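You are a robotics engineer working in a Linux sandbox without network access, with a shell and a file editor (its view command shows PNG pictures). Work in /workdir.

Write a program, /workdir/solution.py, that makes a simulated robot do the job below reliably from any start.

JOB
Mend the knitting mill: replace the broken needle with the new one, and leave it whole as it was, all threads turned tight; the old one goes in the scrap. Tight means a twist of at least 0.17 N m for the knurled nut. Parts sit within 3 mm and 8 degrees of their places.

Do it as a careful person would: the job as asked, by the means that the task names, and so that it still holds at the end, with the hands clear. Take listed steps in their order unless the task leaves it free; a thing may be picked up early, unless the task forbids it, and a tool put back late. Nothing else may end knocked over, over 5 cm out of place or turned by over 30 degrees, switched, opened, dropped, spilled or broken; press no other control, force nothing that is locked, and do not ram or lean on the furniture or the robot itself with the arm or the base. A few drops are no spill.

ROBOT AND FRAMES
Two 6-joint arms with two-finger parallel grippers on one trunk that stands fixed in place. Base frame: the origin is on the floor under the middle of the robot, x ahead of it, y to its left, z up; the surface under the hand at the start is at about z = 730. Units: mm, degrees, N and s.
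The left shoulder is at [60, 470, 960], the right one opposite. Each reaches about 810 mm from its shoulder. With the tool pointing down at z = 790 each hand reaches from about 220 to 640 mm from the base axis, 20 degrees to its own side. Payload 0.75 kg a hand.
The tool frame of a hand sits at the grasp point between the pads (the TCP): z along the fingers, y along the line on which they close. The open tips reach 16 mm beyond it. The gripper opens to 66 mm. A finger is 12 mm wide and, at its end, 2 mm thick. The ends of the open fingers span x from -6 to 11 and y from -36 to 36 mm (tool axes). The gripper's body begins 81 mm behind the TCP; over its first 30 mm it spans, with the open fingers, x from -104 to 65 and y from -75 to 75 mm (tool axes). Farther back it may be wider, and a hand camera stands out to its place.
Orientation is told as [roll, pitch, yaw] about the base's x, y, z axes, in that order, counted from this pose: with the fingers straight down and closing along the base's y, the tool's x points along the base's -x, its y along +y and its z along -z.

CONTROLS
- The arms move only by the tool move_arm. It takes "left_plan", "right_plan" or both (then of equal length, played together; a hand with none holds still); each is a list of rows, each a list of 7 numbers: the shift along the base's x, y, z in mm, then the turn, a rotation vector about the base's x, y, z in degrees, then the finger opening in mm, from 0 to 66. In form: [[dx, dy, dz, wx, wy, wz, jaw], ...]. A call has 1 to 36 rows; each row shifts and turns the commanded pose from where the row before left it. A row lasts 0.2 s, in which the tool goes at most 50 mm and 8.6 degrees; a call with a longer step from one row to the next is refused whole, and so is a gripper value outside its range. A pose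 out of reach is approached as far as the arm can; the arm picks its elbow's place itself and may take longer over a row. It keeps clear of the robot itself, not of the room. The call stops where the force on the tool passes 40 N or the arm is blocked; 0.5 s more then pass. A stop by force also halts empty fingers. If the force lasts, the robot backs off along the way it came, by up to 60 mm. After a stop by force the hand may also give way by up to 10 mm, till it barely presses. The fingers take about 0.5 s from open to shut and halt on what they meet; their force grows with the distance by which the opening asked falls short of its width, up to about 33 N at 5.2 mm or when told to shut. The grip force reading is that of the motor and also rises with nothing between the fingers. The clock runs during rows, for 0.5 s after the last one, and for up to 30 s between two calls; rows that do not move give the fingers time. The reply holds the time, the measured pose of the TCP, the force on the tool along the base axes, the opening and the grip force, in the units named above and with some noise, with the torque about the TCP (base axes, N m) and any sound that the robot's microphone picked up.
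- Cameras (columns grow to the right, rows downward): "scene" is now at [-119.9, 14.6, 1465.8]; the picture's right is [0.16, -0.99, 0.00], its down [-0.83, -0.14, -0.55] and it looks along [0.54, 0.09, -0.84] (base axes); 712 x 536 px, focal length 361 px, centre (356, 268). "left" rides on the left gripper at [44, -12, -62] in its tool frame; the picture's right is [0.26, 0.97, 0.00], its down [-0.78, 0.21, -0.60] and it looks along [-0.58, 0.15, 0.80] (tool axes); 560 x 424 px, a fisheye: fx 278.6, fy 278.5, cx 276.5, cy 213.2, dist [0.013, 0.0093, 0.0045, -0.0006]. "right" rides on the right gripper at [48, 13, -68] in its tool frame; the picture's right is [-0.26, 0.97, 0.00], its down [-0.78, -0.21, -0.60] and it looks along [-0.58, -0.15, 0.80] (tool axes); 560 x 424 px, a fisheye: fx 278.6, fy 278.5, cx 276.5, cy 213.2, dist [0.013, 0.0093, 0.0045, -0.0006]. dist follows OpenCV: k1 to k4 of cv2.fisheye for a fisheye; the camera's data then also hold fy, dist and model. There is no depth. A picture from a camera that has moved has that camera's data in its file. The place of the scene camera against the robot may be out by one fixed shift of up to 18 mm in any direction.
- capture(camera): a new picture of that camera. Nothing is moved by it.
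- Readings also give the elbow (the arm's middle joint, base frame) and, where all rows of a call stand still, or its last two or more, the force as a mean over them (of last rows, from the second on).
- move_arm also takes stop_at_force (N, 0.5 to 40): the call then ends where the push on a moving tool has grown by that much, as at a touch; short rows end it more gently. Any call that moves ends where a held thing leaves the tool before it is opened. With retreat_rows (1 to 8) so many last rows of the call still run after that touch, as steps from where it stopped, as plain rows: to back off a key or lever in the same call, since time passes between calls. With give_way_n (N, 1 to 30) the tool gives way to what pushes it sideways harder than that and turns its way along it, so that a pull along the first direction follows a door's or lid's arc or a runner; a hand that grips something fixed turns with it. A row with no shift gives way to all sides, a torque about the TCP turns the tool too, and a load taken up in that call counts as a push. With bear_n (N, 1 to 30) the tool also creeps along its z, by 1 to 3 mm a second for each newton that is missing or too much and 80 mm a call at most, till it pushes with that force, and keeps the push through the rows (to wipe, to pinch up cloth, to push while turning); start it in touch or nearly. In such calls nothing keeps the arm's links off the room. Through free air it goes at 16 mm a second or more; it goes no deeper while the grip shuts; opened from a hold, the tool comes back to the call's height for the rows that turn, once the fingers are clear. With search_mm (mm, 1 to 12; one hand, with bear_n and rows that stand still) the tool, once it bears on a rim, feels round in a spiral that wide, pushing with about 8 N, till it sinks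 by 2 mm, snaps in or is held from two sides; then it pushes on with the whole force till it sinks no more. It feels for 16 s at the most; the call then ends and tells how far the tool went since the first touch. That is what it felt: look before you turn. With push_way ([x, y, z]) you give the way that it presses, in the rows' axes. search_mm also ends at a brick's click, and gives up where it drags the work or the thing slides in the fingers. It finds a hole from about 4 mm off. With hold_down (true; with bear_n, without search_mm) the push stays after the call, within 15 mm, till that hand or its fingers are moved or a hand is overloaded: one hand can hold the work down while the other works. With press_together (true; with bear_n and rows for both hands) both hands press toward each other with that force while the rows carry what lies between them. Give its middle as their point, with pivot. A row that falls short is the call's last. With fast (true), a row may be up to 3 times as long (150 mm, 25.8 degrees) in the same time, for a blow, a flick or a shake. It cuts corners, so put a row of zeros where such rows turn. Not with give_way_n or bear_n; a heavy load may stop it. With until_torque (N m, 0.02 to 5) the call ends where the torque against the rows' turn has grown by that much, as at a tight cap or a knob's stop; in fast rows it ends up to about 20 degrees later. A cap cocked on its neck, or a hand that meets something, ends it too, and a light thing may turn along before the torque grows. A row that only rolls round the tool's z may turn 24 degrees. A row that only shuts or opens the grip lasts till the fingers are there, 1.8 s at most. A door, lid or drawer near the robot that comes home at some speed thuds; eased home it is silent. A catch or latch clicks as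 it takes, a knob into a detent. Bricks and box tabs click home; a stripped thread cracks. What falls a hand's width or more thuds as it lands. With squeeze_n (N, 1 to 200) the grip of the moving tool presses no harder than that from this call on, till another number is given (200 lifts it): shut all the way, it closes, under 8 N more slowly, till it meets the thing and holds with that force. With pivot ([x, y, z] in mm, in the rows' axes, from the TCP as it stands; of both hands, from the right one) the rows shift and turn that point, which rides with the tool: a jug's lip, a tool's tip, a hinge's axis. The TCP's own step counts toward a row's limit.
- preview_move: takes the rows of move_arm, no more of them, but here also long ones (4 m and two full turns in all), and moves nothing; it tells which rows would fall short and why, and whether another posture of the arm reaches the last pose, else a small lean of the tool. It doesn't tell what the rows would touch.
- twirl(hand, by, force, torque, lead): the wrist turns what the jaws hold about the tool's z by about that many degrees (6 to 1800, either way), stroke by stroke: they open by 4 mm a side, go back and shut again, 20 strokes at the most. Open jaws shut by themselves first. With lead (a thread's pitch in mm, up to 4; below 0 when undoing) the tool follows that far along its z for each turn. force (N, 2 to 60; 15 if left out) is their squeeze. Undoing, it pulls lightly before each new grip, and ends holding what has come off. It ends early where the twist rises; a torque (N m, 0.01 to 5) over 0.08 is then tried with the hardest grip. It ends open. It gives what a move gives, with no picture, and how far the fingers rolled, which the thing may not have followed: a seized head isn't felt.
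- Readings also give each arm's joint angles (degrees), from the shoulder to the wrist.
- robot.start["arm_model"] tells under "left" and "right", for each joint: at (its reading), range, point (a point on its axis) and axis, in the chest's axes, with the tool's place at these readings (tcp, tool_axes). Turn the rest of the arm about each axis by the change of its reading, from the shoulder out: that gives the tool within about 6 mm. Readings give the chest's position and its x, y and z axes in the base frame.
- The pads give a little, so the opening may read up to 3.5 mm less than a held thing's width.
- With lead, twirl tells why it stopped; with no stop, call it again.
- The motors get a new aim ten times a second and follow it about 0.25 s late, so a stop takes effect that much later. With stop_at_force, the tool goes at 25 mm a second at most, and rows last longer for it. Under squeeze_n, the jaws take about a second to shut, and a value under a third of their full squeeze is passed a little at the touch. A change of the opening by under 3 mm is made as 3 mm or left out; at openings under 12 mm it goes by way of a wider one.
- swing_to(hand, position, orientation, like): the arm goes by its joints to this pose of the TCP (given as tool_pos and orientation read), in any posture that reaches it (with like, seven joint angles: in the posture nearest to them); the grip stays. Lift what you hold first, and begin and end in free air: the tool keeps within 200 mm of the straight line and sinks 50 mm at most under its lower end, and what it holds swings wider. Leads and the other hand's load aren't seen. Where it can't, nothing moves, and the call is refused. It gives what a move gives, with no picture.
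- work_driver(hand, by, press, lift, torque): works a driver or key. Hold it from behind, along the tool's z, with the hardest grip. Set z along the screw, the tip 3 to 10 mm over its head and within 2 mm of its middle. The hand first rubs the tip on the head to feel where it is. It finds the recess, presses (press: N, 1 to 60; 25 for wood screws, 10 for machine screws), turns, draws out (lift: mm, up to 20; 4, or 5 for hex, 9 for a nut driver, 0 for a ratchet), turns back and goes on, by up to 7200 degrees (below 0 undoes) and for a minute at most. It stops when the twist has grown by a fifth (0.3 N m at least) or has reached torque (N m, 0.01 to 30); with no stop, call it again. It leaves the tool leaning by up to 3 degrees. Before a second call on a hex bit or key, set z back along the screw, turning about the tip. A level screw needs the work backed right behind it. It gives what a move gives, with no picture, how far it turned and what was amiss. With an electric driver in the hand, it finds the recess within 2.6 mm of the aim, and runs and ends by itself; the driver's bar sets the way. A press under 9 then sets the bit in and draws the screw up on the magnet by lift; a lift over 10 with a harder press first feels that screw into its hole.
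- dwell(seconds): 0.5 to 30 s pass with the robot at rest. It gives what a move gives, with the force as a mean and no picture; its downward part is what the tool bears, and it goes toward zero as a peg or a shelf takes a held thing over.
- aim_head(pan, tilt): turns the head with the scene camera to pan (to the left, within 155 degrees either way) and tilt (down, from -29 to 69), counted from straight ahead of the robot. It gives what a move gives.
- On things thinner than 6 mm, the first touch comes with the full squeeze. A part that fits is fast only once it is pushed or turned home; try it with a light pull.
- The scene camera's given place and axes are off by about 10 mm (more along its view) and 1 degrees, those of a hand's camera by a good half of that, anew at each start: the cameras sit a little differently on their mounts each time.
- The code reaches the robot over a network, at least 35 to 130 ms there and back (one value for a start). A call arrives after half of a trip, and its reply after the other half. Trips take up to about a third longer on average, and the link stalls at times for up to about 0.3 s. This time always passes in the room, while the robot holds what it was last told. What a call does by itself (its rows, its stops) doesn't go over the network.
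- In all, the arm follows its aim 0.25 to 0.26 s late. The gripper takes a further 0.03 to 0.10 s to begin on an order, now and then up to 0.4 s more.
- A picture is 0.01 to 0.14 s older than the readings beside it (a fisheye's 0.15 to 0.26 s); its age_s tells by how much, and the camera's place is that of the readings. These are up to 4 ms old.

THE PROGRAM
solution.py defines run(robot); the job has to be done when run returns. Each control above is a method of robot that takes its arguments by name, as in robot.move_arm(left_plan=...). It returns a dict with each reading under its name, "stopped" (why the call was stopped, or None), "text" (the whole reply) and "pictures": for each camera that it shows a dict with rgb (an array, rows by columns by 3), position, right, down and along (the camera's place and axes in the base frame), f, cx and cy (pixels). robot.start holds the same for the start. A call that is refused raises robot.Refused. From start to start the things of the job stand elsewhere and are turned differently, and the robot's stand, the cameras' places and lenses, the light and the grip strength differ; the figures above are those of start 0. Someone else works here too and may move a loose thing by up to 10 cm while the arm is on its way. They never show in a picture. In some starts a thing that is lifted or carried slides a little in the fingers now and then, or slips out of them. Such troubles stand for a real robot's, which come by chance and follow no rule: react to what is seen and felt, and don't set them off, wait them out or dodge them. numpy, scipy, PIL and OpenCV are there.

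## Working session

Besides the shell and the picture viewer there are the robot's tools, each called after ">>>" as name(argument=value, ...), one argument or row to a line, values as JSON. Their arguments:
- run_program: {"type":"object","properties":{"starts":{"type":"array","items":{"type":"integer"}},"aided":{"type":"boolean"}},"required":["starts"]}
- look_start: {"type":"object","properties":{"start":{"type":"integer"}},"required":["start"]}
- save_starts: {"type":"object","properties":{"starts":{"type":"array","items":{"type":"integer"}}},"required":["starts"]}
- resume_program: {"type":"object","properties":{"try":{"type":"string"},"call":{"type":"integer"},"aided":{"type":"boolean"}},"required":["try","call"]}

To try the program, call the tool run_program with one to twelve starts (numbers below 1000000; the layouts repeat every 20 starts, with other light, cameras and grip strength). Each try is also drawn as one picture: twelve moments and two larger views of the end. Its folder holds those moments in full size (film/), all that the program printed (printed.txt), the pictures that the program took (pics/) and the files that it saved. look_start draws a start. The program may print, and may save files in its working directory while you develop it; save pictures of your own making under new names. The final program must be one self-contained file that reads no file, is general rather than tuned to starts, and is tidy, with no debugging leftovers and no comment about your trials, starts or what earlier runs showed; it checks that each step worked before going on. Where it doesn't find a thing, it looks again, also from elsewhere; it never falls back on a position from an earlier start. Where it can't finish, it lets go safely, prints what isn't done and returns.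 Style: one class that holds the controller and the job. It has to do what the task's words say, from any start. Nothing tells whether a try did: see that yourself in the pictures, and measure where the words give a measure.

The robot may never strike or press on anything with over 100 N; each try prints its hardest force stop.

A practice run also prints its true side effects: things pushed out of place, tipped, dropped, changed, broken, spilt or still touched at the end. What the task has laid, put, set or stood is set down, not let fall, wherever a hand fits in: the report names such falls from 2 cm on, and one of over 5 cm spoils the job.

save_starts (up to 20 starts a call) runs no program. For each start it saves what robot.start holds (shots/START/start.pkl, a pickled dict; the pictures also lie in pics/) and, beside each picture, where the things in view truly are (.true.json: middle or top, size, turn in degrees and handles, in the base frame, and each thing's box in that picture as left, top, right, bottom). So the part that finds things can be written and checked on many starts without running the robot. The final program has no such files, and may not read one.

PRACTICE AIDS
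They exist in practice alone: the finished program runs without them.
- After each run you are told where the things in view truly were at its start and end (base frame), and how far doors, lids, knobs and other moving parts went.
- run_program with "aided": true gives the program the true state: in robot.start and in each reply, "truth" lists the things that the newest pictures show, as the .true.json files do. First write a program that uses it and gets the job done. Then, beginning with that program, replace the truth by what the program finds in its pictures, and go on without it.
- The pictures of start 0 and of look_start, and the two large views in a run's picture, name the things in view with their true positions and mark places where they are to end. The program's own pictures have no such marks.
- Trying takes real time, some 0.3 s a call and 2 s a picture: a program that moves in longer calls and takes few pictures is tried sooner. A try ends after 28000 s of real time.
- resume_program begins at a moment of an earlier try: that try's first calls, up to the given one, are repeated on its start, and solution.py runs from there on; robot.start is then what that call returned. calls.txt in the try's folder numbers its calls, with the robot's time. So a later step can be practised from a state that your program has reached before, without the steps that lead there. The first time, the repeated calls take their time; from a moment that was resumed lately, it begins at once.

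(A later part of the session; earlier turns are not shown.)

```bash
cd /workdir && cat src/e_move.py; sed -n 1,200p src/f_skill.py
```

```text
    # Moving

    def anchor(self, hand):
        """Set the robot's commanded pose, which it never tells, to a known one. The hand has to be in free air."""
        arm, q = self.arms[hand], self.joints(hand)
        T = forward(hand, q + lags(q).mean(0))
        place, angles = T[:3, 3].round(1), Rotation.from_matrix((T @ DOWN)[:3, :3]).as_euler("xyz", degrees=True).round(1)
        self.reply = self.robot.swing_to(hand=hand, position=place.tolist(), orientation=angles.tolist(),
                                         like=self.reply[hand + "_joint angles"])
        arm.command = pose(place, Rotation.from_euler("xyz", angles, degrees=True).as_matrix()) @ DOWN
        arm.adrift = False

    def play(self, hand, aims, wait=0, rest=2, **options):
        """Send the tool through the poses of these joint aims; False if the robot stopped short."""
        arm, rows = self.arms[hand], [np.zeros(6)] * wait
        for aim in aims:
            goal = forward(hand, aim)
            d = gap(arm.command, goal)
            only_roll = norm(d[:3]) < 2 and norm(np.cross(d[3:], goal[:3, 2])) < 0.4
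            for remaining in range(int(max(norm(d[:3]) / 45, norm(d[3:]) / (23 if only_roll else 8))) + 1, 0, -1):
                rows.append((gap(arm.command, goal) / remaining).round(1))
                arm.command = moved(arm.command, rows[-1])
        rows = [[*row.tolist(), arm.jaw] for row in rows + [np.zeros(6)] * rest]
        for first in range(0, len(rows), 36):
            before = self.joints(hand)
            self.reply = self.robot.move_arm(**{hand + "_plan": rows[first:first + 36]}, **options)
            self.doubt("arm", hand, 0.04 * np.sqrt(np.abs(self.joints(hand) - before) / [10, 10, 10, 10, 10, 100]))
            if self.reply["stopped"] or "out of reach" in self.reply["text"]:
                arm.command, arm.adrift = self.read(hand), True
                return False
        return True

    def follow(self, hand, path, push=None, **options):
        """Lead the joints through true angles, with the aims set ahead by their lag and by a downward push."""
        arm, q, aims = self.arms[hand], self.joints(hand), []
        flex = -(push or 0) * jacobian(hand, path[-1], np.zeros(3))[2] * 0.18 / np.pi / STIFFNESS
        for wanted in np.array(path) - arm.offset:
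            turning = np.abs(wanted - q) > 0.05
            arm.way, q = np.where(turning, np.sign(wanted - q), arm.way), np.where(turning, wanted, q)
            sides = (1 + np.outer([-1, 1], arm.way)) / 2
            aims.append(wanted + (sides * (lags(wanted) + arm.lags)).sum(0) + flex)
        done = self.play(hand, aims, **options)
        if done and push is None:
            miss = (wanted - self.joints(hand)).clip(-1.5, 1.5)
            arm.lags = arm.lags + (0.2 + 0.8 * sides) * miss * np.where(np.abs(miss) > 0.5, 0.7, 0.35)
        return done

    def roll(self, hand, angle, **options):
        """Turn the wrist alone to an angle."""
        aim = inverse(hand, self.arms[hand].command)
        angles = np.linspace(aim[5], angle, int(abs(angle - aim[5]) / 23) + 2)[1:]
        return self.play(hand, [np.r_[aim[:5], a] for a in angles], **options)

    def line(self, hand, T, step=20.0, **options):
        start = self.where(hand)
        d = gap(start, T)
        count = int(max(norm(d[:3]) / step, norm(d[3:]) / 6)) + 1
        path = [inverse(hand, moved(start, d * k / count)) for k in range(1, count + 1)]
        if leeway(path[-1]) < -4:
            raise Trouble(f"the {hand} hand can't reach")
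        return self.follow(hand, path, **options)

    def reach(self, hand, T, tolerance, point=np.eye(4), tries=6):
        """Correct the tool's pose till a point that it carries is within the tolerance."""
        for _ in range(tries):
            miss = gap(self.where(hand) @ point, T @ point) * [1, 1, 0.4, 0.8, 0.8, 0.8]
            if max(norm(miss[:3]), norm(miss[3:])) < tolerance:
                return True
            self.line(hand, T)
        return False

    def jaws(self, hand, opening, squeeze=200):
        self.arms[hand].jaw = float(opening)
        self.play(hand, [], rest=4, squeeze_n=squeeze)

    def room(self, hand, opening, ignore=(), carried=None, other=None):
        """A function that tells how far the hand at a pose, with what it carries, keeps from everything else."""
        carried = {name: self.things[name].T for name in self.parts_on(hand)} if carried is None else carried
        mine = [(finger_shape(opening) + palm_shape(), np.eye(4))] + [(self.things[n].shape, T) for n, T in carried.items()]
        fixed = [(thing.shape, self.where(name)) for name, thing in self.things.items()
                 if self.known(name) and name not in (*ignore, *carried) and thing.parent != hand]
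        if partner(hand) not in ignore:
            fixed.append((finger_shape(self.opening(partner(hand))) + palm_shape(), self.where(partner(hand))))
        fixed = [(shape, inv(T), put(T, skin(shape))) for shape, T in fixed + (other or [])]
        corners = np.concatenate([put(T, s.corners) for shape, T in mine for s in shape])

        def clearance(tool):
            tips, back = put(tool, corners), inv(tool)
            height = tips[:, 2] - TABLE_Z
            sheet = np.interp(tips[:, 1], GRID[1][1:], self.sheet) + 0.2 * height - tips[:, 0]
            least = distance(PLATFORM, tips, min(height.min(), np.maximum(sheet - 10, height - 280).min(), 60))
            for shape, into, points in fixed:
                least = distance(shape, put(into, tips), least)
                for own, T in mine:
                    least = distance(own, put(inv(T) @ back, points), least)
            return least
        return clearance

    def travel(self, hand, T, margin=18.0):
        """Go by the joints to a pose in free air, in as low an arch as keeps clear."""
        clearance = self.room(hand, max(self.opening(hand), self.arms[hand].jaw))
        if self.arms[hand].adrift and clearance(self.where(hand)) > 15:
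            self.anchor(hand)
        start, end = self.joints(hand) + self.arms[hand].offset, inverse(hand, T)
        if leeway(end) < -2:
            raise Trouble(f"the {hand} hand can't reach")
        margin = min(margin, clearance(self.where(hand)) - 3, clearance(T) - 3)
        for lift in (0, 8, 16, 26, 38):
            count = int(max(np.abs(end - start) / [3.5, 3.5, 5, 6, 6, 6]) + lift / 3) + 2
            s = np.linspace(0, 1, count + 1)[1:, None]
            path = start + (end - start) * (s - np.sin(2 * np.pi * s) / 8) - lift * np.sin(np.pi * s) * np.eye(6)[1]
            if all(clearance(forward(hand, q)) > margin for q in path[::-2]):
                if not self.follow(hand, path):
                    raise Trouble(f"the {hand} arm was stopped on its way")
                return
        raise Trouble(f"the {hand} hand has no clear way")

    def withdraw(self, hand):
        """Take a hand to its own side, out of the other's way and out of the head's view."""
        side = np.sign(SHOULDER[hand][1])
        T = flat(290, 400 * side, 1010, -15 * side) @ DOWN
        if norm(gap(self.where(hand), T)[:3]) > 40:
            self.travel(hand, T)

    def face(self, hand, target, away, swing=0):
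        """Point the hand at a place, so that its camera has a clear view of it."""
        clearance = self.room(hand, 66)
        for extra in (0, 40, 90):
            for lean in (0, 12, 24, 36, 48, 60):
                T = flat(*target, bearing(hand, target)) @ turn("y", -lean) @ turn("z", swing) @ DOWN @ pose((0, 0, -away - extra))
                if leeway(inverse(hand, T)) > 12 and clearance(T) > 45:
                    return self.travel(hand, T)
        raise Trouble(f"the {hand} hand has no place to look from")

    # Planning

    @staticmethod
    def ease(hand, T, lift):
        """How comfortably a hand takes a pose and rises from it, or minus infinity if it can't."""
        if put(T, FINGERS)[:, 2].min() < TABLE_Z:
            return -np.inf
        q = inverse(hand, T)
        least = min(leeway(q), leeway(inverse(hand, raised(T, lift))), 24)
        return least - 25 * T[2, 2] - abs(q[5]) / 30 if least > 3 else -np.inf

    def holds(self, name, parent=None, goals=(), count=4, taker=None):
        """Some ways to take a part and bring it to one of these poses on a parent, the best first.

        A taker is a hand that gets the part from the other one.
        """
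        thing, ways, found = self.things[name], [], []
        start, base = self.where(name), self.where(parent) if parent else np.eye(4)
        others = [*thing.spare, *thing.pinches * (thing.parent is None and not taker)] * (parent != "mill")
        grasps = [(G, 0) for G in thing.grasps] + [(G, 50) for G in others]
        for hand in [taker] if taker else [thing.parent] if thing.parent in HANDS else HANDS:
            clearance, held = self.room(hand, thing.opening, (name, partner(hand)), {}), thing.parent == hand and not taker
            for G, flaw in [(inv(thing.T), 0)] if held else grasps:
                first = [] if held or taker else [start @ G]
                merit = min((self.ease(hand, T, thing.clear + 25) for T in first), default=99)
                for goal in (goals or [None]) if merit > -np.inf else ():
                    last = [] if goal is None else [base @ goal @ G]
                    flatness = 0 if goal is None else 40 * (1 - abs(goal[2, 2]))
                    least = min([merit] + [self.ease(hand, T, thing.clear + 25) for T in last])
                    ways.append((least + flatness - flaw, hand, G, goal, first + last, clearance))
        for merit, hand, G, goal, tools, clearance in sorted(ways, key=lambda way: -way[0]):
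            if merit == -np.inf or sum(way.merit >= merit + 20 for way in found) >= count:
                break
            if any(way.hand == hand and way.G is G for way in found):
                continue
            space = min((clearance(T @ pose((0, 0, -back))) for T in tools for back in (0, 15)), default=5)
            if space > 0.5:
                found.append(Record(merit=merit + 4 * min(space, 5), hand=hand, G=G, goal=goal))
        return sorted(found, key=lambda way: -way.merit)

    def meeting(self, name, giver, taker):
        """A pose of a part in the air at which it can pass from one grasp to another, or None."""
        body = finger_shape(self.things[name].opening) + palm_shape()
        between, points = inv(giver.G) @ taker.G, skin(body)
        for T in (between, between @ pose((0, 0, -25)), pose((0, 0, 25)) @ between):
            if any(distance(body, put(D, points), 4) < 3.5 for D in (T, inv(T))):
                return None
        turns = Rotation.random(20000, self.rng).as_matrix()
        inward = [(turns @ way.G[:3, 2]) @ unit(np.array([1, -2 * np.sign(SHOULDER[way.hand][1]), -2])) for way in (giver, taker)]
        places = [pose((self.rng.uniform(340, 440), self.rng.uniform(-80, 80), 1000), R)
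                  for R in turns[np.argsort(-np.minimum(*inward))[:200]]]
        merits = [min(self.ease(way.hand, P @ way.G @ pose((0, 0, -back)), 0) for way in (giver, taker) for back in (0, 50))
                  for P in places]
        return places[np.argmax(merits)] if max(merits) > 0 else None

    def relay(self, name, parent, goals):
        """Ways in which the hands hold a part in turn, till one of them can bring it to its goal."""
        def extended(way, chains):
            for taker, *later in chains:
                meeting = self.meeting(name, way, taker) if taker.hand != way.hand else None
                if meeting is not None:
                    return [way, Record(**vars(taker), meeting=meeting), *later]

        ends = [way for hand in HANDS for way in self.holds(name, parent, goals, 99, hand)]
        starts, chains = self.holds(name, count=99), [[way] for way in sorted(ends, key=lambda way: -way.merit)]
        for _ in range(3):
            for chain in filter(None, (extended(way, chains) for way in starts)):
                return chain
            ways = [Record(hand=hand, G=G) for hand in HANDS for G in self.things[name].spare]
            chains = list(filter(None, (extended(way, chains) for way in ways)))
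        raise Trouble(f"no hand can carry the {name}")

    def presses(self, hand, point):
        """Poses in which a hand's shut fingers bear on a point of the mill, the best first."""
        clearance, point, found = self.room(hand, 0, [partner(hand)]), put(self.where("mill"), point), []
        for swing, lean, roll in product((-30, 0, 30), (5, 20, 35, 50, 65), (-40, 0, 40)):
            T = grasp(point, bearing(hand, point) + swing, lean) @ turn("z", roll) @ pose((-3.5, 0, -16))
            T = raised(T, point[2] - put(T, FINGERS)[:, 2].min())
            if self.ease(hand, T, 40) > -np.inf and clearance(raised(T, 8)) > 5.5:
                found.append((self.ease(hand, T, 40), T))
        return [T for _, T in sorted(found, key=lambda way: -way[0])]

    def with_helper(self, name, ways, spins):
        """The way to work on a part that leaves the other hand the best place to hold the mill down, and that place."""
        body, found = finger_shape(self.things[name].opening) + palm_shape(), []
        points = {hand: [(abs(angle), T) for angle in (-30, -45, -60, 65, -75, 78, -105, 105, -118, 120)
                         for T in self.presses(partner(hand), put(turn("z", angle), (69, 0, 90)))]
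                  for hand in {way.hand for way in ways}}
        for way in ways:
            tools = [self.where(name) @ way.G @ turn("z", spin) for spin in spins]
            swept = [(body, T) for tool in tools for T in (tool, raised(tool, 40), tool @ pose((0, 0, -45)))]
            clearance = self.room(partner(way.hand), 0, [*self.things, way.hand], other=swept)
            angle, T = next(((angle, T) for angle, T in points[way.hand] if clearance(T) > 16), (None, None))
            if angle:
                found.append((way.merit - angle / 3, way, inv(self.where("mill")) @ T))
        if not found:
            raise Trouble(f"the hands can't hold the mill and the {name}")
        return max(found, key=lambda choice: choice[0])[1:]

    def footprint(self, name, T):
        points, middle = skin(self.things[name].shape)[::5], corners_of(self.things[name].shape).mean(0)
        return put(T, np.r_[points, (points[::3] + middle) / 2, [middle]])[:, :2]

    def elbow_room(self, name, spared=()):
        """A function that tells how far a part at a pose keeps from all else on the table and from the table's ends."""
        others = [self.footprint(n, self.where(n)) for n, thing in self.things.items()
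                  if n != name and self.known(n) and thing.parent not in HANDS]
        away = ndimage.distance_transform_edt(np.histogram2d(*np.concatenate(others + list(spared)).T, GRID)[0] == 0)
        away = CELL * np.minimum(away, 3 * ndimage.distance_transform_edt(np.pad(self.table, 1))[1:-1, 1:-1])
        own = np.c_[self.footprint(name, np.eye(4)), np.zeros(len(self.footprint(name, np.eye(4))))]
        return lambda T: away[tuple(np.digitize(put(T, own)[:, k], GRID[k][1:-1]) for k in (0, 1))].min()

    def parking(self, name):
        """A way to take a part and to set it on the table, well away from all else and from the ring's place."""
        thing, now = self.things[name], self.where(name)
        ring_follows = name in NUTS and self.things["ring"].parent == "mill"
        room = self.elbow_room(name, [self.footprint("ring", self.parking("ring").goal)] if ring_follows else [])
        for (lay, rest), way in product(thing.lays, self.holds(name, count=12)):
            clearance, found = self.room(way.hand, thing.opening, (name, partner(way.hand)), {}), []
            for x, y, swing in product(range(280, 541, 20), range(-500, 501, 20), (-40, -20, 0, 20, 40)):
                shift = bearing(way.hand, np.array([x, y, 0])) - bearing(way.hand, now[:3, 3])
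                P = flat(x, y, TABLE_Z, heading(now @ inv(lay)) + shift + swing)
                if room(P @ rest) > 20:
                    merit = min(room(P @ rest), 70) / 2.5 - norm(P[:2, 3] - now[:2, 3]) / 40
                    found.append((merit + self.ease(way.hand, P @ lay @ way.G, 60), P))
            for merit, P in sorted(found, key=lambda place: -place[0]):
                if merit > -np.inf and clearance(raised(P @ lay @ way.G, 20)) > 20:
                    way.goal, way.rest = P @ lay, P @ rest
                    return way
        raise Trouble(f"there is no room on the table for the {name}")

    # Handling

    def root(self, name):
        parent = self.things[name].parent
        return self.root(parent) if parent in self.things else name

    def look(self, hand, *names):
        for name in self.parts_on(hand):
            self.check_grip(hand, name)
        shot = self.capture(hand)
        for name in names:
            if not self.sight(shot, name):
                raise Trouble(f"the {name} isn't where it was")

    def close_in(self, hand, name, G, opening):
        """Bring the hand before a pose on a thing, and look at the thing from there."""
        if self.where(partner(hand))[2, 3] < 990 and self.arms[partner(hand)].jaw:
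            self.withdraw(partner(hand))
        self.arms[hand].jaw = float(opening)
        for _ in range(3):
            T = self.where(name) @ G @ pose((0, 0, -45))
            self.travel(hand, T)
            self.look(hand, self.root(name))
            if norm(gap(T, self.where(name) @ G @ pose((0, 0, -45)))[:3]) < 12:
                return

    def holding(self, hand, name):
        return min(abs(self.opening(hand) - width) for width in self.things[name].widths) < 2.5

    def check_grip(self, hand, name):
        if not self.holding(hand, name):
            raise Trouble(f"the {name} isn't between the fingers")

    def take_over(self, hand, name, G):
        """Note that the fingers have shut on a part, which squares it but for its place between the pads."""
        off = untwist(inv(self.where(name) @ G) @ self.where(hand)) * [1, 0, 1, 0, 1, 0]
        self.loosen(self.root(name), 1, 0.5)
        self.settle(name, hand, inv(G @ twist(off)))
        self.doubt("thing", name, [0.5, 0.3, 0.5, 0.7, 1, 0.7], G)

    def grip(self, hand, name, G):
        self.close_in(hand, name, G, self.things[name].opening)
        T = self.where(name) @ G
        self.reach(hand, T @ pose((0, 0, -30)), 1.3)
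        self.line(hand, T, step=8)
        self.reach(hand, T, 1.0, tries=3)
        if put(T, FINGERS)[:, 2].min() < TABLE_Z + 1.2:
            self.line(hand, raised(T, -3), push=0)
        self.jaws(hand, 0)
        self.check_grip(hand, name)

    def touch(self, hand, P):
        """Set the shut fingers on the mill, at a pose in its frame."""
        self.close_in(hand, "mill", raised(P, 25) @ pose((0, 0, 25)), 0)
        self.reach(hand, raised(self.where("mill") @ P, 10), 1.3)
        self.line(hand, raised(self.where("mill") @ P, -2), push=0)
        self.loosen("mill", 1, 0.5)

    def hold_mill(self, hand, P):
        self.touch(hand, P)
        self.line(hand, raised(self.where(hand), -2), push=HOLD)

    def lift_off(self, hand):
        """Take the fingers off what they press on, and away."""
        self.line(hand, raised(self.where(hand), 30), push=0)
        self.arms[hand].jaw = 30.0
        self.withdraw(hand)

    def draw(self, hand, name, P, height, most):
```

```bash
cd /workdir && sed -n 200,400p src/f_skill.py
```

```text
    def draw(self, hand, name, P, height, most):
        """Pull a part straight up to a height over the pose P, harder only while it stays put."""
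        start, helper, pull, now = self.where(hand), self.where(partner(hand)), 0.0, gap(P, self.where(name))[2]
        while now < height:
            step = np.clip(height + 2 - now, 6, 12 if now > 3.5 else 6)
            self.line(hand, raised(P, now + step) @ inv(self.things[name].T), push=-pull)
            before, now = now, gap(P, self.where(name))[2]
            pull = 0.0 if now - before > 3 else pull + 2.0
            if pull > most or gap(helper, self.where(partner(hand)))[2] > 2.5:
                self.line(hand, start, push=0)
                return False
        return True

    def rise(self, hand, name, seat):
        """Lead the ring up along the needles, well centred, since it would catch under their hooks."""
        thing = self.things[name]
        for height in range(thing.mouth + 4, thing.clear, 11):
            self.look(hand, "mill", name)
            self.reach(hand, self.where("mill") @ raised(seat, height) @ inv(thing.T), 0.9, thing.T)
        self.line(hand, raised(self.where(hand), 20))

    def lift(self, hand, name, G, most=8):
        """Take the gripped part off the place where it is."""
        thing = self.things[name]
        parent, T = thing.parent, thing.T
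        self.take_over(hand, name, G)
        if not self.draw(hand, name, self.where(name), thing.mouth if parent else 8, most):
            self.settle(name, parent, T)
            return False
        thing.seats = [(parent, T)] if parent else []
        if parent == "mill":
            self.rise(hand, name, T)
        else:
            self.line(hand, raised(self.where(hand), 20))
        self.check_grip(hand, name)
        return True

    def pick_up(self, name, way):
        if self.things[name].parent not in HANDS:
            self.grip(way.hand, name, way.G)
            if not self.lift(way.hand, name, way.G):
                raise Trouble(f"the {name} won't come")

    def hand_over(self, name, way):
        giver, thing = partner(way.hand), self.things[name]
        self.withdraw(way.hand)
        self.travel(giver, way.meeting @ inv(thing.T))
        self.look(giver, name)
        self.grip(way.hand, name, way.G)
        self.take_over(way.hand, name, way.G)
        self.jaws(giver, thing.opening)
        self.line(giver, self.where(giver) @ pose((0, 0, -50)), step=10)
        self.withdraw(giver)
        self.check_grip(way.hand, name)

    def fetch(self, name, parent=None, goals=()):
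        """Get a part into a hand that can bring it to one of these poses on a parent."""
        ways = self.holds(name, parent, goals)[:1] or self.relay(name, parent, goals)
        self.pick_up(name, ways[0])
        for way in ways[1:]:
            self.hand_over(name, way)
        return ways[-1]

    def sink(self, hand, name, P, height, most, mouth=-99):
        """Lower a part to a height over the pose P, pushing harder only while it stays put.

        Below the mouth of a seat, the part is left to find its own way.
        """
        push, now = 0.0, gap(P, self.where(name))[:3]
        while now[2] > height + 1:
            aim = pose((*(0.7 * now[:2] * (now[2] < mouth - 3)), now[2] - np.clip(now[2] - height, 4, 7)))
            self.line(hand, aim @ P @ inv(self.things[name].T), push=push)
            self.check_grip(hand, name)
            before, now = now, gap(P, self.where(name))[:3]
            push += 2.0 * (before[2] - now[2] < 1.5)
            if push > most:
                return False
        return True

    def enter(self, hand, name, seat):
        """Lead a part into the mouth of its seat on the mill, feeling round it if need be."""
        thing = self.things[name]
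        thing.seats.append(("mill", seat))

        def tool(T, height):
            return self.where("mill") @ raised(T, height) @ inv(thing.T)

        self.travel(hand, tool(seat, thing.clear + 16))
        self.look(hand, "mill", name)
        if thing.clear > thing.mouth:
            self.reach(hand, tool(seat, thing.clear + 5), 1.2, thing.T)
        for attempt in range(10):
            shifted = pose(0.8 * np.sqrt(max(attempt - 1, 0)) * turn("z", 137 * attempt)[:3, 0]) @ seat
            self.line(hand, tool(shifted, thing.mouth + 5))
            self.look(hand, "mill", name)
            self.reach(hand, tool(shifted, thing.mouth + 4), 0.9, thing.T)
            if self.sink(hand, name, self.where("mill") @ shifted, thing.inside, 2, thing.mouth):
                return
        raise Trouble(f"the {name} won't go into its seat")

    def let_go(self, hand, name, parent, T, sigma=np.zeros(6)):
        self.line(hand, self.where(hand), push=0)
        self.jaws(hand, self.things[name].opening)
        self.settle(name, parent, T, sigma)
        self.line(hand, self.where(hand) @ pose((0, 0, -45)), step=10)

    def seat(self, hand, name, seat, most=4):
        """Put the part in the hand into its seat, let go, and see that it sits there."""
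        self.enter(hand, name, seat)
        self.sink(hand, name, self.where("mill") @ seat, 1, most, self.things[name].mouth)
        self.let_go(hand, name, "mill", seat, [1, 1, 2, 1, 1, 1])
        self.look(hand, "mill", name)
        off = untwist(inv(seat) @ self.things[name].T)
        if norm(off[:3]) > 3 or norm(off[3:]) > 5:
            raise Trouble(f"the {name} doesn't sit in its place")
        self.settle(name, "mill", seat)

    def park(self, name):
        """Stand a part on a free place of the table."""
        thing, way = self.things[name], self.parking(name)
        hand, P = way.hand, way.goal
        self.pick_up(name, way)
        self.travel(hand, raised(P @ inv(thing.T), 25))
        self.look(hand, name)
        self.line(hand, raised(P @ inv(thing.T), 7))
        self.sink(hand, name, P, -2, 0)
        off = gap(P, self.where(name))
        self.let_go(hand, name, None, moved(way.rest, off * [1, 1, 0, 0, 0, 1]))
        self.loosen(name, 1.5, 2)
        thing.seats = []
        self.look(hand, name)

    def over_nut(self, name):
        """Hold the mill down and bring the other hand's open fingers round a nut on its stud; tell which hand that is."""
        way, P = self.with_helper(name, self.holds(name, count=1)[:1], range(0, 360, 30))
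        self.hold_mill(partner(way.hand), P)
        self.close_in(way.hand, name, way.G, self.things[name].opening)
        self.line(way.hand, self.where(name) @ way.G, step=8)
        return way.hand

    def regrip(self, hand, name, wrist, squeeze=200):
        """Open the fingers round a nut, wind the wrist to an angle, centre them on the nut and shut them again."""
        self.jaws(hand, self.things[name].opening)
        self.roll(hand, wrist)
        self.look(hand, "mill")
        T = forward(hand, np.r_[inverse(hand, self.where(name) @ self.things[name].grasps[0])[:5], wrist])
        if norm(gap(self.where(hand), T)[:2]) > 7:
            raise Trouble("the mill has moved")
        self.reach(hand, T, 1.2, tries=3)
        self.jaws(hand, 0, squeeze)
        self.check_grip(hand, name)

    def nut_height(self, name):
        return self.things[name].T[2, 3] - HOME[name][2, 3]

    def turn_nut(self, hand, name, wrist):
        """Turn the gripped nut till the wrist is at an angle, and note how high that leaves it on its thread."""
        before = self.joints(hand)[5]
        self.roll(hand, wrist)
        height = self.nut_height(name) - PITCH * (self.joints(hand)[5] - before) / 360
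        self.things[name].T = raised(HOME[name], np.clip(height, 0, THREAD))
        self.loosen("mill", 1, 0.5)

    def wrist_torque(self, hand):
        """The twist that the wrist puts on a nut, from how far it stays behind its aim."""
        q = self.joints(hand)
        return STIFFNESS[5] * (inverse(hand, self.arms[hand].command) - q - lags(q)[1])[5]

    def tighten(self, hand):
        """Turn the gripped nut on in small steps, as long as the twist rises; True once it is tight."""
        self.jaws(hand, 0)
        for step in range(10):
            torque = self.wrist_torque(hand)
            if torque > TIGHT or torque < 0.15 and step > 1 or self.joints(hand)[5] > STROKE:
                break
            self.roll(hand, inverse(hand, self.arms[hand].command)[5] + 0.3 + (TIGHT - torque) / STIFFNESS[5])
        return self.wrist_torque(hand) > TIGHT

    def get_clear(self, hand):
        """Back a hand away from the work, with the part that it still holds."""
        for name in self.parts_on(hand):
            if not self.holding(hand, name):
                self.lose(name)
        if self.room(hand, self.opening(hand))(self.where(hand)) < 25:
            if not self.parts_on(hand):
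                self.jaws(hand, min(self.opening(hand) + 10, 66))
                self.line(hand, raised(self.where(hand), 5) @ pose((0, 0, -45)), step=10, push=0)
            for name in self.parts_on(hand):
                seats = [self.where(parent) @ T for parent, T in self.things[name].seats[-1:] if self.known(parent)]
                P = next((P for P in seats if norm(gap(P, self.where(name))[:2]) < 6), self.where(name))
                if not self.draw(hand, name, P, gap(P, self.where(name))[2] + 35, 6):
                    self.let_go(hand, name, "mill", inv(self.where("mill")) @ self.where(name), [2, 2, 2, 2, 2, 2])
        self.withdraw(hand)
```

```bash
cd /workdir && cat src/g_job.py; cat dev/full.py; cat dev/build.py
```

```text
    # Finding

    def overview(self, pan):
        if abs(self.reply["head pan, tilt"][0] - pan) + abs(self.reply["head pan, tilt"][1] - 54) > 2:
            self.reply = self.robot.aim_head(pan=pan, tilt=54)
            self.reply = self.robot.dwell(seconds=0.5)
        if self.latest is None or self.latest[0] != self.reply["t"]:
            self.latest = self.reply["t"], self.capture("scene")
        return self.latest[1]

    def find(self, name):
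        """Look for a large thing with the head, first where it was, then all over the table."""
        headings = list(heading(self.where(name)) + np.arange(-60, 61, 30)) if self.known(name) and name == "mill" else ()
        for pan in (0, 20, -20):
            if self.known(name) and self.sight(self.overview(pan), name) or self.spot(self.overview(pan), name, headings):
                return
        raise Trouble(f"the {name} isn't to be seen")

    def map_table(self):
        """Note where the head sees the bare table or things that it knows, and where the sheet stands behind them."""
        shot = self.overview(0)
        cells = np.stack(np.meshgrid(*[edges[1:] - CELL / 2 for edges in GRID], TABLE_Z, indexing="ij"), -1)[:, :, 0]
        C = put(inv(self.viewpoint(shot)), cells)
        colour = cast(self.split(shot, None)[1], unit(C.reshape(-1, 3)))[1].reshape(C.shape[:2])
        green = sample(colour_map(shot, GREEN, 1.5), project(shot.lens, C)) > 0.4
        self.table = ndimage.binary_closing(green | (colour != GREEN) & (colour != FINGER), iterations=3)
        ends = np.where(self.table, cells[..., 0], 0).max(0)
        self.sheet = np.where(ndimage.minimum_filter1d(ends, 21) > 450, ends, 800)

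    def orange_slots(self, shot):
        stems = np.array([put(slot_pose(k), [(-2, 0, z) for z in range(48, 72, 3)]) for k in range(12)])
        C = put(self.seen_from(shot, "mill"), stems)
        image = ndimage.maximum_filter(colour_map(shot, ORANGE, 0.5), 3)
        return (sample(image, project(shot.lens, C)) * in_view(shot, C)).mean(1)

    def middle(self, name):
        return put(self.where(name), corners_of(self.things[name].shape).mean(0))

    def inspect(self, point, away):
        """Take a close picture of a place with the nearer hand."""
        hand = min(HANDS, key=lambda h: norm(point - SHOULDER[h]) + 999 * len(self.parts_on(h)))
        self.withdraw(partner(hand))
        self.arms[hand].jaw = 60.0
        self.face(hand, point, away, 30)
        return self.capture(hand)

    def lose(self, name):
        self.things[name].last = self.middle(name) if self.known(name) else self.things[name].last
        self.things[name].parent = self.things[name].T = None

    def in_tray(self, shot):
        floor = put(self.seen_from(shot, "tray"), np.mgrid[-56:57, -37:38, 6:7].reshape(3, -1).T)
        orange = sample(colour_map(shot, ORANGE, 0.5), project(shot.lens, floor)[None])[0] * in_view(shot, floor)
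        return (orange > 0.6).sum() > 60

    def locate(self, name):
        """Look for a part with the hands: in its seats, round its last place, and then farther and farther off."""
        thing = self.things[name]
        seats = ([(thing.parent, thing.T)] if thing.parent and self.known(name) else []) + thing.seats[:-3:-1]
        self.lose(name)
        for parent, T in seats:
            self.settle(name, parent, T, [1, 1, 4, 2, 2, 2])
            shot = self.inspect(self.middle(name), 70)
            if self.sight(shot, parent) and self.sight(shot, name):
                return
            thing.parent = thing.T = None
        if name == "old needle" and self.in_tray(self.inspect(self.middle("tray"), 90)):
            thing.parent = "tray"
            return
        places = sorted(product((300, 450), range(-360, 361, 180)), key=lambda xy: norm(xy - thing.last[:2]))
        for xy in [thing.last[:2]] + places:
            if self.spot(self.inspect(np.r_[xy, TABLE_Z], 170), name) and self.spot(self.inspect(self.middle(name), 70), name):
                return
        raise Trouble(f"the {name} isn't to be found")

    def recover(self, name):
        """Get the hands clear after a mishap, and find out how things stand now."""
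        for hand in sorted(HANDS, key=lambda h: not self.parts_on(h)):
            self.get_clear(hand)
        if self.slot is not None:
            for large in ("mill", "tray", "stand"):
                self.find(large)
            if self.things[name].parent in HANDS:
                self.loosen(name, 8, 5)
            else:
                self.locate(name)

    # The job

    def survey(self, name):
        """Find the things and the broken needle, and learn how the arms and their cameras truly stand."""
        for hand in HANDS:
            self.sight(self.capture(hand), hand)
        for hand in HANDS:
            self.withdraw(hand)
        for part, T in HOME.items():
            self.settle(part, "mill", T)
        self.settle("new needle", "stand", IN_STAND)
        for large in ("mill", "tray", "stand"):
            self.find(large)
        votes = np.zeros(12)
        for hand in HANDS:
            for swing, opening in ((-35, 24), (45, 50)):
                self.arms[hand].jaw = float(opening)
                self.face(hand, put(self.where("mill"), (0, 0, 100)), 140, swing)
                shot = self.capture(hand)
                self.sight(shot, hand)
                if self.sight(shot, "mill"):
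                    votes += self.orange_slots(shot)
            self.withdraw(hand)
        if votes.max() < 0.5:
            raise Trouble(f"the {name} isn't to be seen")
        self.map_table()
        self.slot = slot_pose(votes.argmax())
        self.things["mill"].shape = mill_shape(votes.argmax())
        self.settle(name, "mill", self.slot)

    def turn_guide_aside(self, name):
        """Pull the yarn guide, with the other hand on the mill, and park it in its socket, turned away from the ring."""
        seats = [HOME[name] @ turn("z", a) for a in (90, -90)]
        if self.things[name].parent == "mill" and abs(heading(self.things[name].T)) < 45:
            way, P = self.with_helper(name, self.holds(name, "mill", seats, 12), [0])
            helper, lever = partner(way.hand), (78 + put(P, (0, 0, 16))[0]) / 176
            self.hold_mill(helper, P)
            self.grip(way.hand, name, way.G)
            for push in (HOLD, 20, 29):
                if push > HOLD:
                    self.line(helper, raised(self.where(helper), -2), push=push)
                if self.lift(way.hand, name, way.G, 5 + push * lever):
                    break
            else:
                raise Trouble("the guide won't come")
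            self.lift_off(helper)
        way = self.fetch(name, "mill", seats)
        self.seat(way.hand, name, way.goal, 2)

    def undo_nut(self, name):
        thing = self.things[name]
        if thing.parent == "mill":
            hand = self.over_nut(name)
            for _ in range(12):
                self.regrip(hand, name, STROKE)
                self.turn_nut(hand, name, -STROKE)
                if self.nut_height(name) > THREAD - 0.1:
                    G = flat(0, 0, 0, heading(inv(self.where(name)) @ self.where(hand) @ DOWN)) @ thing.grasps[0]
                    if self.lift(hand, name, G, 2):
                        break
            else:
                raise Trouble(f"the {name} won't come off")
            self.lift_off(partner(hand))
        if thing.parent in HANDS:
            self.park(name)

    def take_ring_off(self, name):
        if self.things[name].parent:
            self.park(name)

    def scrap_needle(self, name):
        """Lower the broken needle into the tray, as flat as the hand allows, and let go."""
        thing = self.things[name]
        if thing.parent == "tray":
            return
        way = self.fetch(name, "tray", [flat(0, 0, 3, end + yaw) @ T for T, _ in thing.lays
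                                        for end in (0, 180) for yaw in range(-60, 61, 20)])
        hand = way.hand
        self.travel(hand, raised(self.where("tray") @ way.goal @ inv(thing.T), 50))
        self.look(hand, "tray", name)
        P = self.where("tray") @ way.goal
        self.line(hand, raised(P @ inv(thing.T), 8))
        self.sink(hand, name, P, -2, 0)
        self.let_go(hand, name, "tray", way.goal)
        self.lose(name)
        if not self.in_tray(self.capture(hand)):
            raise Trouble(f"the {name} isn't in the tray")
        thing.parent = "tray"

    def fit_needle(self, name):
        thing = self.things[name]
        if thing.parent == "stand":
            shot, fits = self.inspect(self.middle(name), 80), []
            for yaw in (0, 180):
                thing.T = IN_STAND @ turn("z", yaw)
                fits.append((self.measure(shot, "stand", *self.expected(shot, "stand")).share, yaw))
            thing.T = IN_STAND @ turn("z", max(fits)[1])
            if not self.sight(shot, "stand"):
                raise Trouble("the stand isn't where it was")
        self.seat(self.fetch(name, "mill", [self.slot]).hand, name, self.slot)

    def fit_ring(self, name):
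        way = self.fetch(name, "mill", [HOME[name], HOME[name] @ turn("z", 180)])
        self.seat(way.hand, name, way.goal)

    def do_up_nut(self, name):
        """Start a nut on its stud, run it down with a light grip, which slips once it is home, and turn it tight."""
        if self.things[name].parent != "mill":
            way = self.fetch(name, "mill", [HOME[name] @ turn("z", a) for a in range(0, 360, 30)])
            self.enter(way.hand, name, way.goal)
            self.settle(name, "mill", raised(HOME[name], THREAD))
            self.turn_nut(way.hand, name, STROKE)
            self.let_go(way.hand, name, "mill", self.things[name].T)
        hand = self.over_nut(name)
        for _ in range(11):
            self.regrip(hand, name, -STROKE, 8)
            self.turn_nut(hand, name, STROKE - 20)
            if self.nut_height(name) < 1.5 and self.tighten(hand):
                break
        else:
            raise Trouble(f"the {name} won't get tight")
        self.let_go(hand, name, "mill", HOME[name], [0.3, 0.3, 3, 0.5, 0.5, 0])
        self.lift_off(partner(hand))
        self.loosen("mill", 1, 0.5)
        self.look(hand, "mill", name)
        if self.nut_height(name) > 2.5:
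            raise Trouble(f"the {name} isn't down")
        self.settle(name, "mill", HOME[name])

    def fit_guide(self, name):
        self.seat(self.fetch(name, "mill", [HOME[name]]).hand, name, HOME[name], 2)

    def press_guide(self, name):
        """Press the yarn guide home with the fingertips."""
        top = put(HOME[name], (0, 0, 62))
        ways = [(self.ease(hand, T, 40), hand, T) for hand in HANDS for T in self.presses(hand, top)[:1]]
        if not ways:
            raise Trouble("no hand can press the guide")
        _, hand, T = max(ways, key=lambda way: way[0])
        self.touch(hand, inv(self.where("mill")) @ T)
        for push in (8, 14, 20, 25, 30):
            self.line(hand, raised(self.where(hand), -2), push=push)
            if "click" in self.reply["text"]:
                break
        self.lift_off(hand)
        self.doubt("thing", name, [0.5, 0.5, 2, 0.5, 0.5, 0.5])
        shot = self.inspect(self.middle(name), 70)
        if not (self.sight(shot, "mill") and self.sight(shot, name)) or norm(gap(HOME[name], self.things[name].T)[:3]) > 2:
            raise Trouble("the guide isn't home")

    def attempt(self, step, name):
        """Do a step, and after a mishap look again and try once more."""
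        for tries in range(5):
            try:
                if tries:
                    self.recover(name)
                step(name)
                return True
            except (Trouble, self.robot.Refused) as trouble:
                print(f"{step.__name__}: {trouble}")
        return False

    def leave(self, hand):
        """Set down what a hand still holds, and take it away."""
        self.get_clear(hand)
        for name in self.parts_on(hand):
            self.park(name)
        self.withdraw(hand)

    def work(self):
        steps = [(self.survey, "old needle"), (self.turn_guide_aside, "guide"), *[(self.undo_nut, nut) for nut in NUTS],
                 (self.take_ring_off, "ring"), (self.scrap_needle, "old needle"), (self.fit_needle, "new needle"),
                 (self.fit_ring, "ring"), *[(self.do_up_nut, nut) for nut in NUTS], (self.fit_guide, "guide"),
                 (self.press_guide, "guide")]
        while steps and self.attempt(*steps[0]):
            steps.pop(0)
        for hand in HANDS:
            try:
                self.leave(hand)
            except (Trouble, self.robot.Refused) as trouble:
                print(f"leave: {trouble}")
        for step, name in steps:
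            print(f"Not done: {step.__name__.replace('_', ' ')} ({name})")
        if not steps:
            print("The mill is mended.")


def run(robot):
    Mender(robot).work()
def script(m): m.work()
# build.py script [run mark [k]]
import sys,glob,pickle,base64,zlib,ast
src=''.join(open(f).read() for f in sorted(glob.glob('/workdir/src/[a-z]_*.py')))+open('/workdir/dev/wrap.py').read()+open(sys.argv[1]).read()
if len(sys.argv)>2:
    f=sorted(glob.glob(f'/workdir/runs/{sys.argv[2]}*/log.pkl'))[0]
    log=pickle.load(open(f,'rb')); ms=[x for x in log['marks'] if x[0]==sys.argv[3] or str(x[1])==sys.argv[3]]
    tag,n,st=ms[int(sys.argv[4]) if len(sys.argv)>4 else 0]
    src+='\n_RESUME[:]=[%d,%r]\n'%(n,base64.b64encode(zlib.compress(pickle.dumps(st))).decode())
    src+='_SKIP[:]=%r\n'%([x[0] for x in log['marks'] if x[1]<=n]+log.get('skip',[]))
    print('resume',f.split('/')[-2],'call',n)
ast.parse(src); open('/workdir/solution.py','w').write(src)
```

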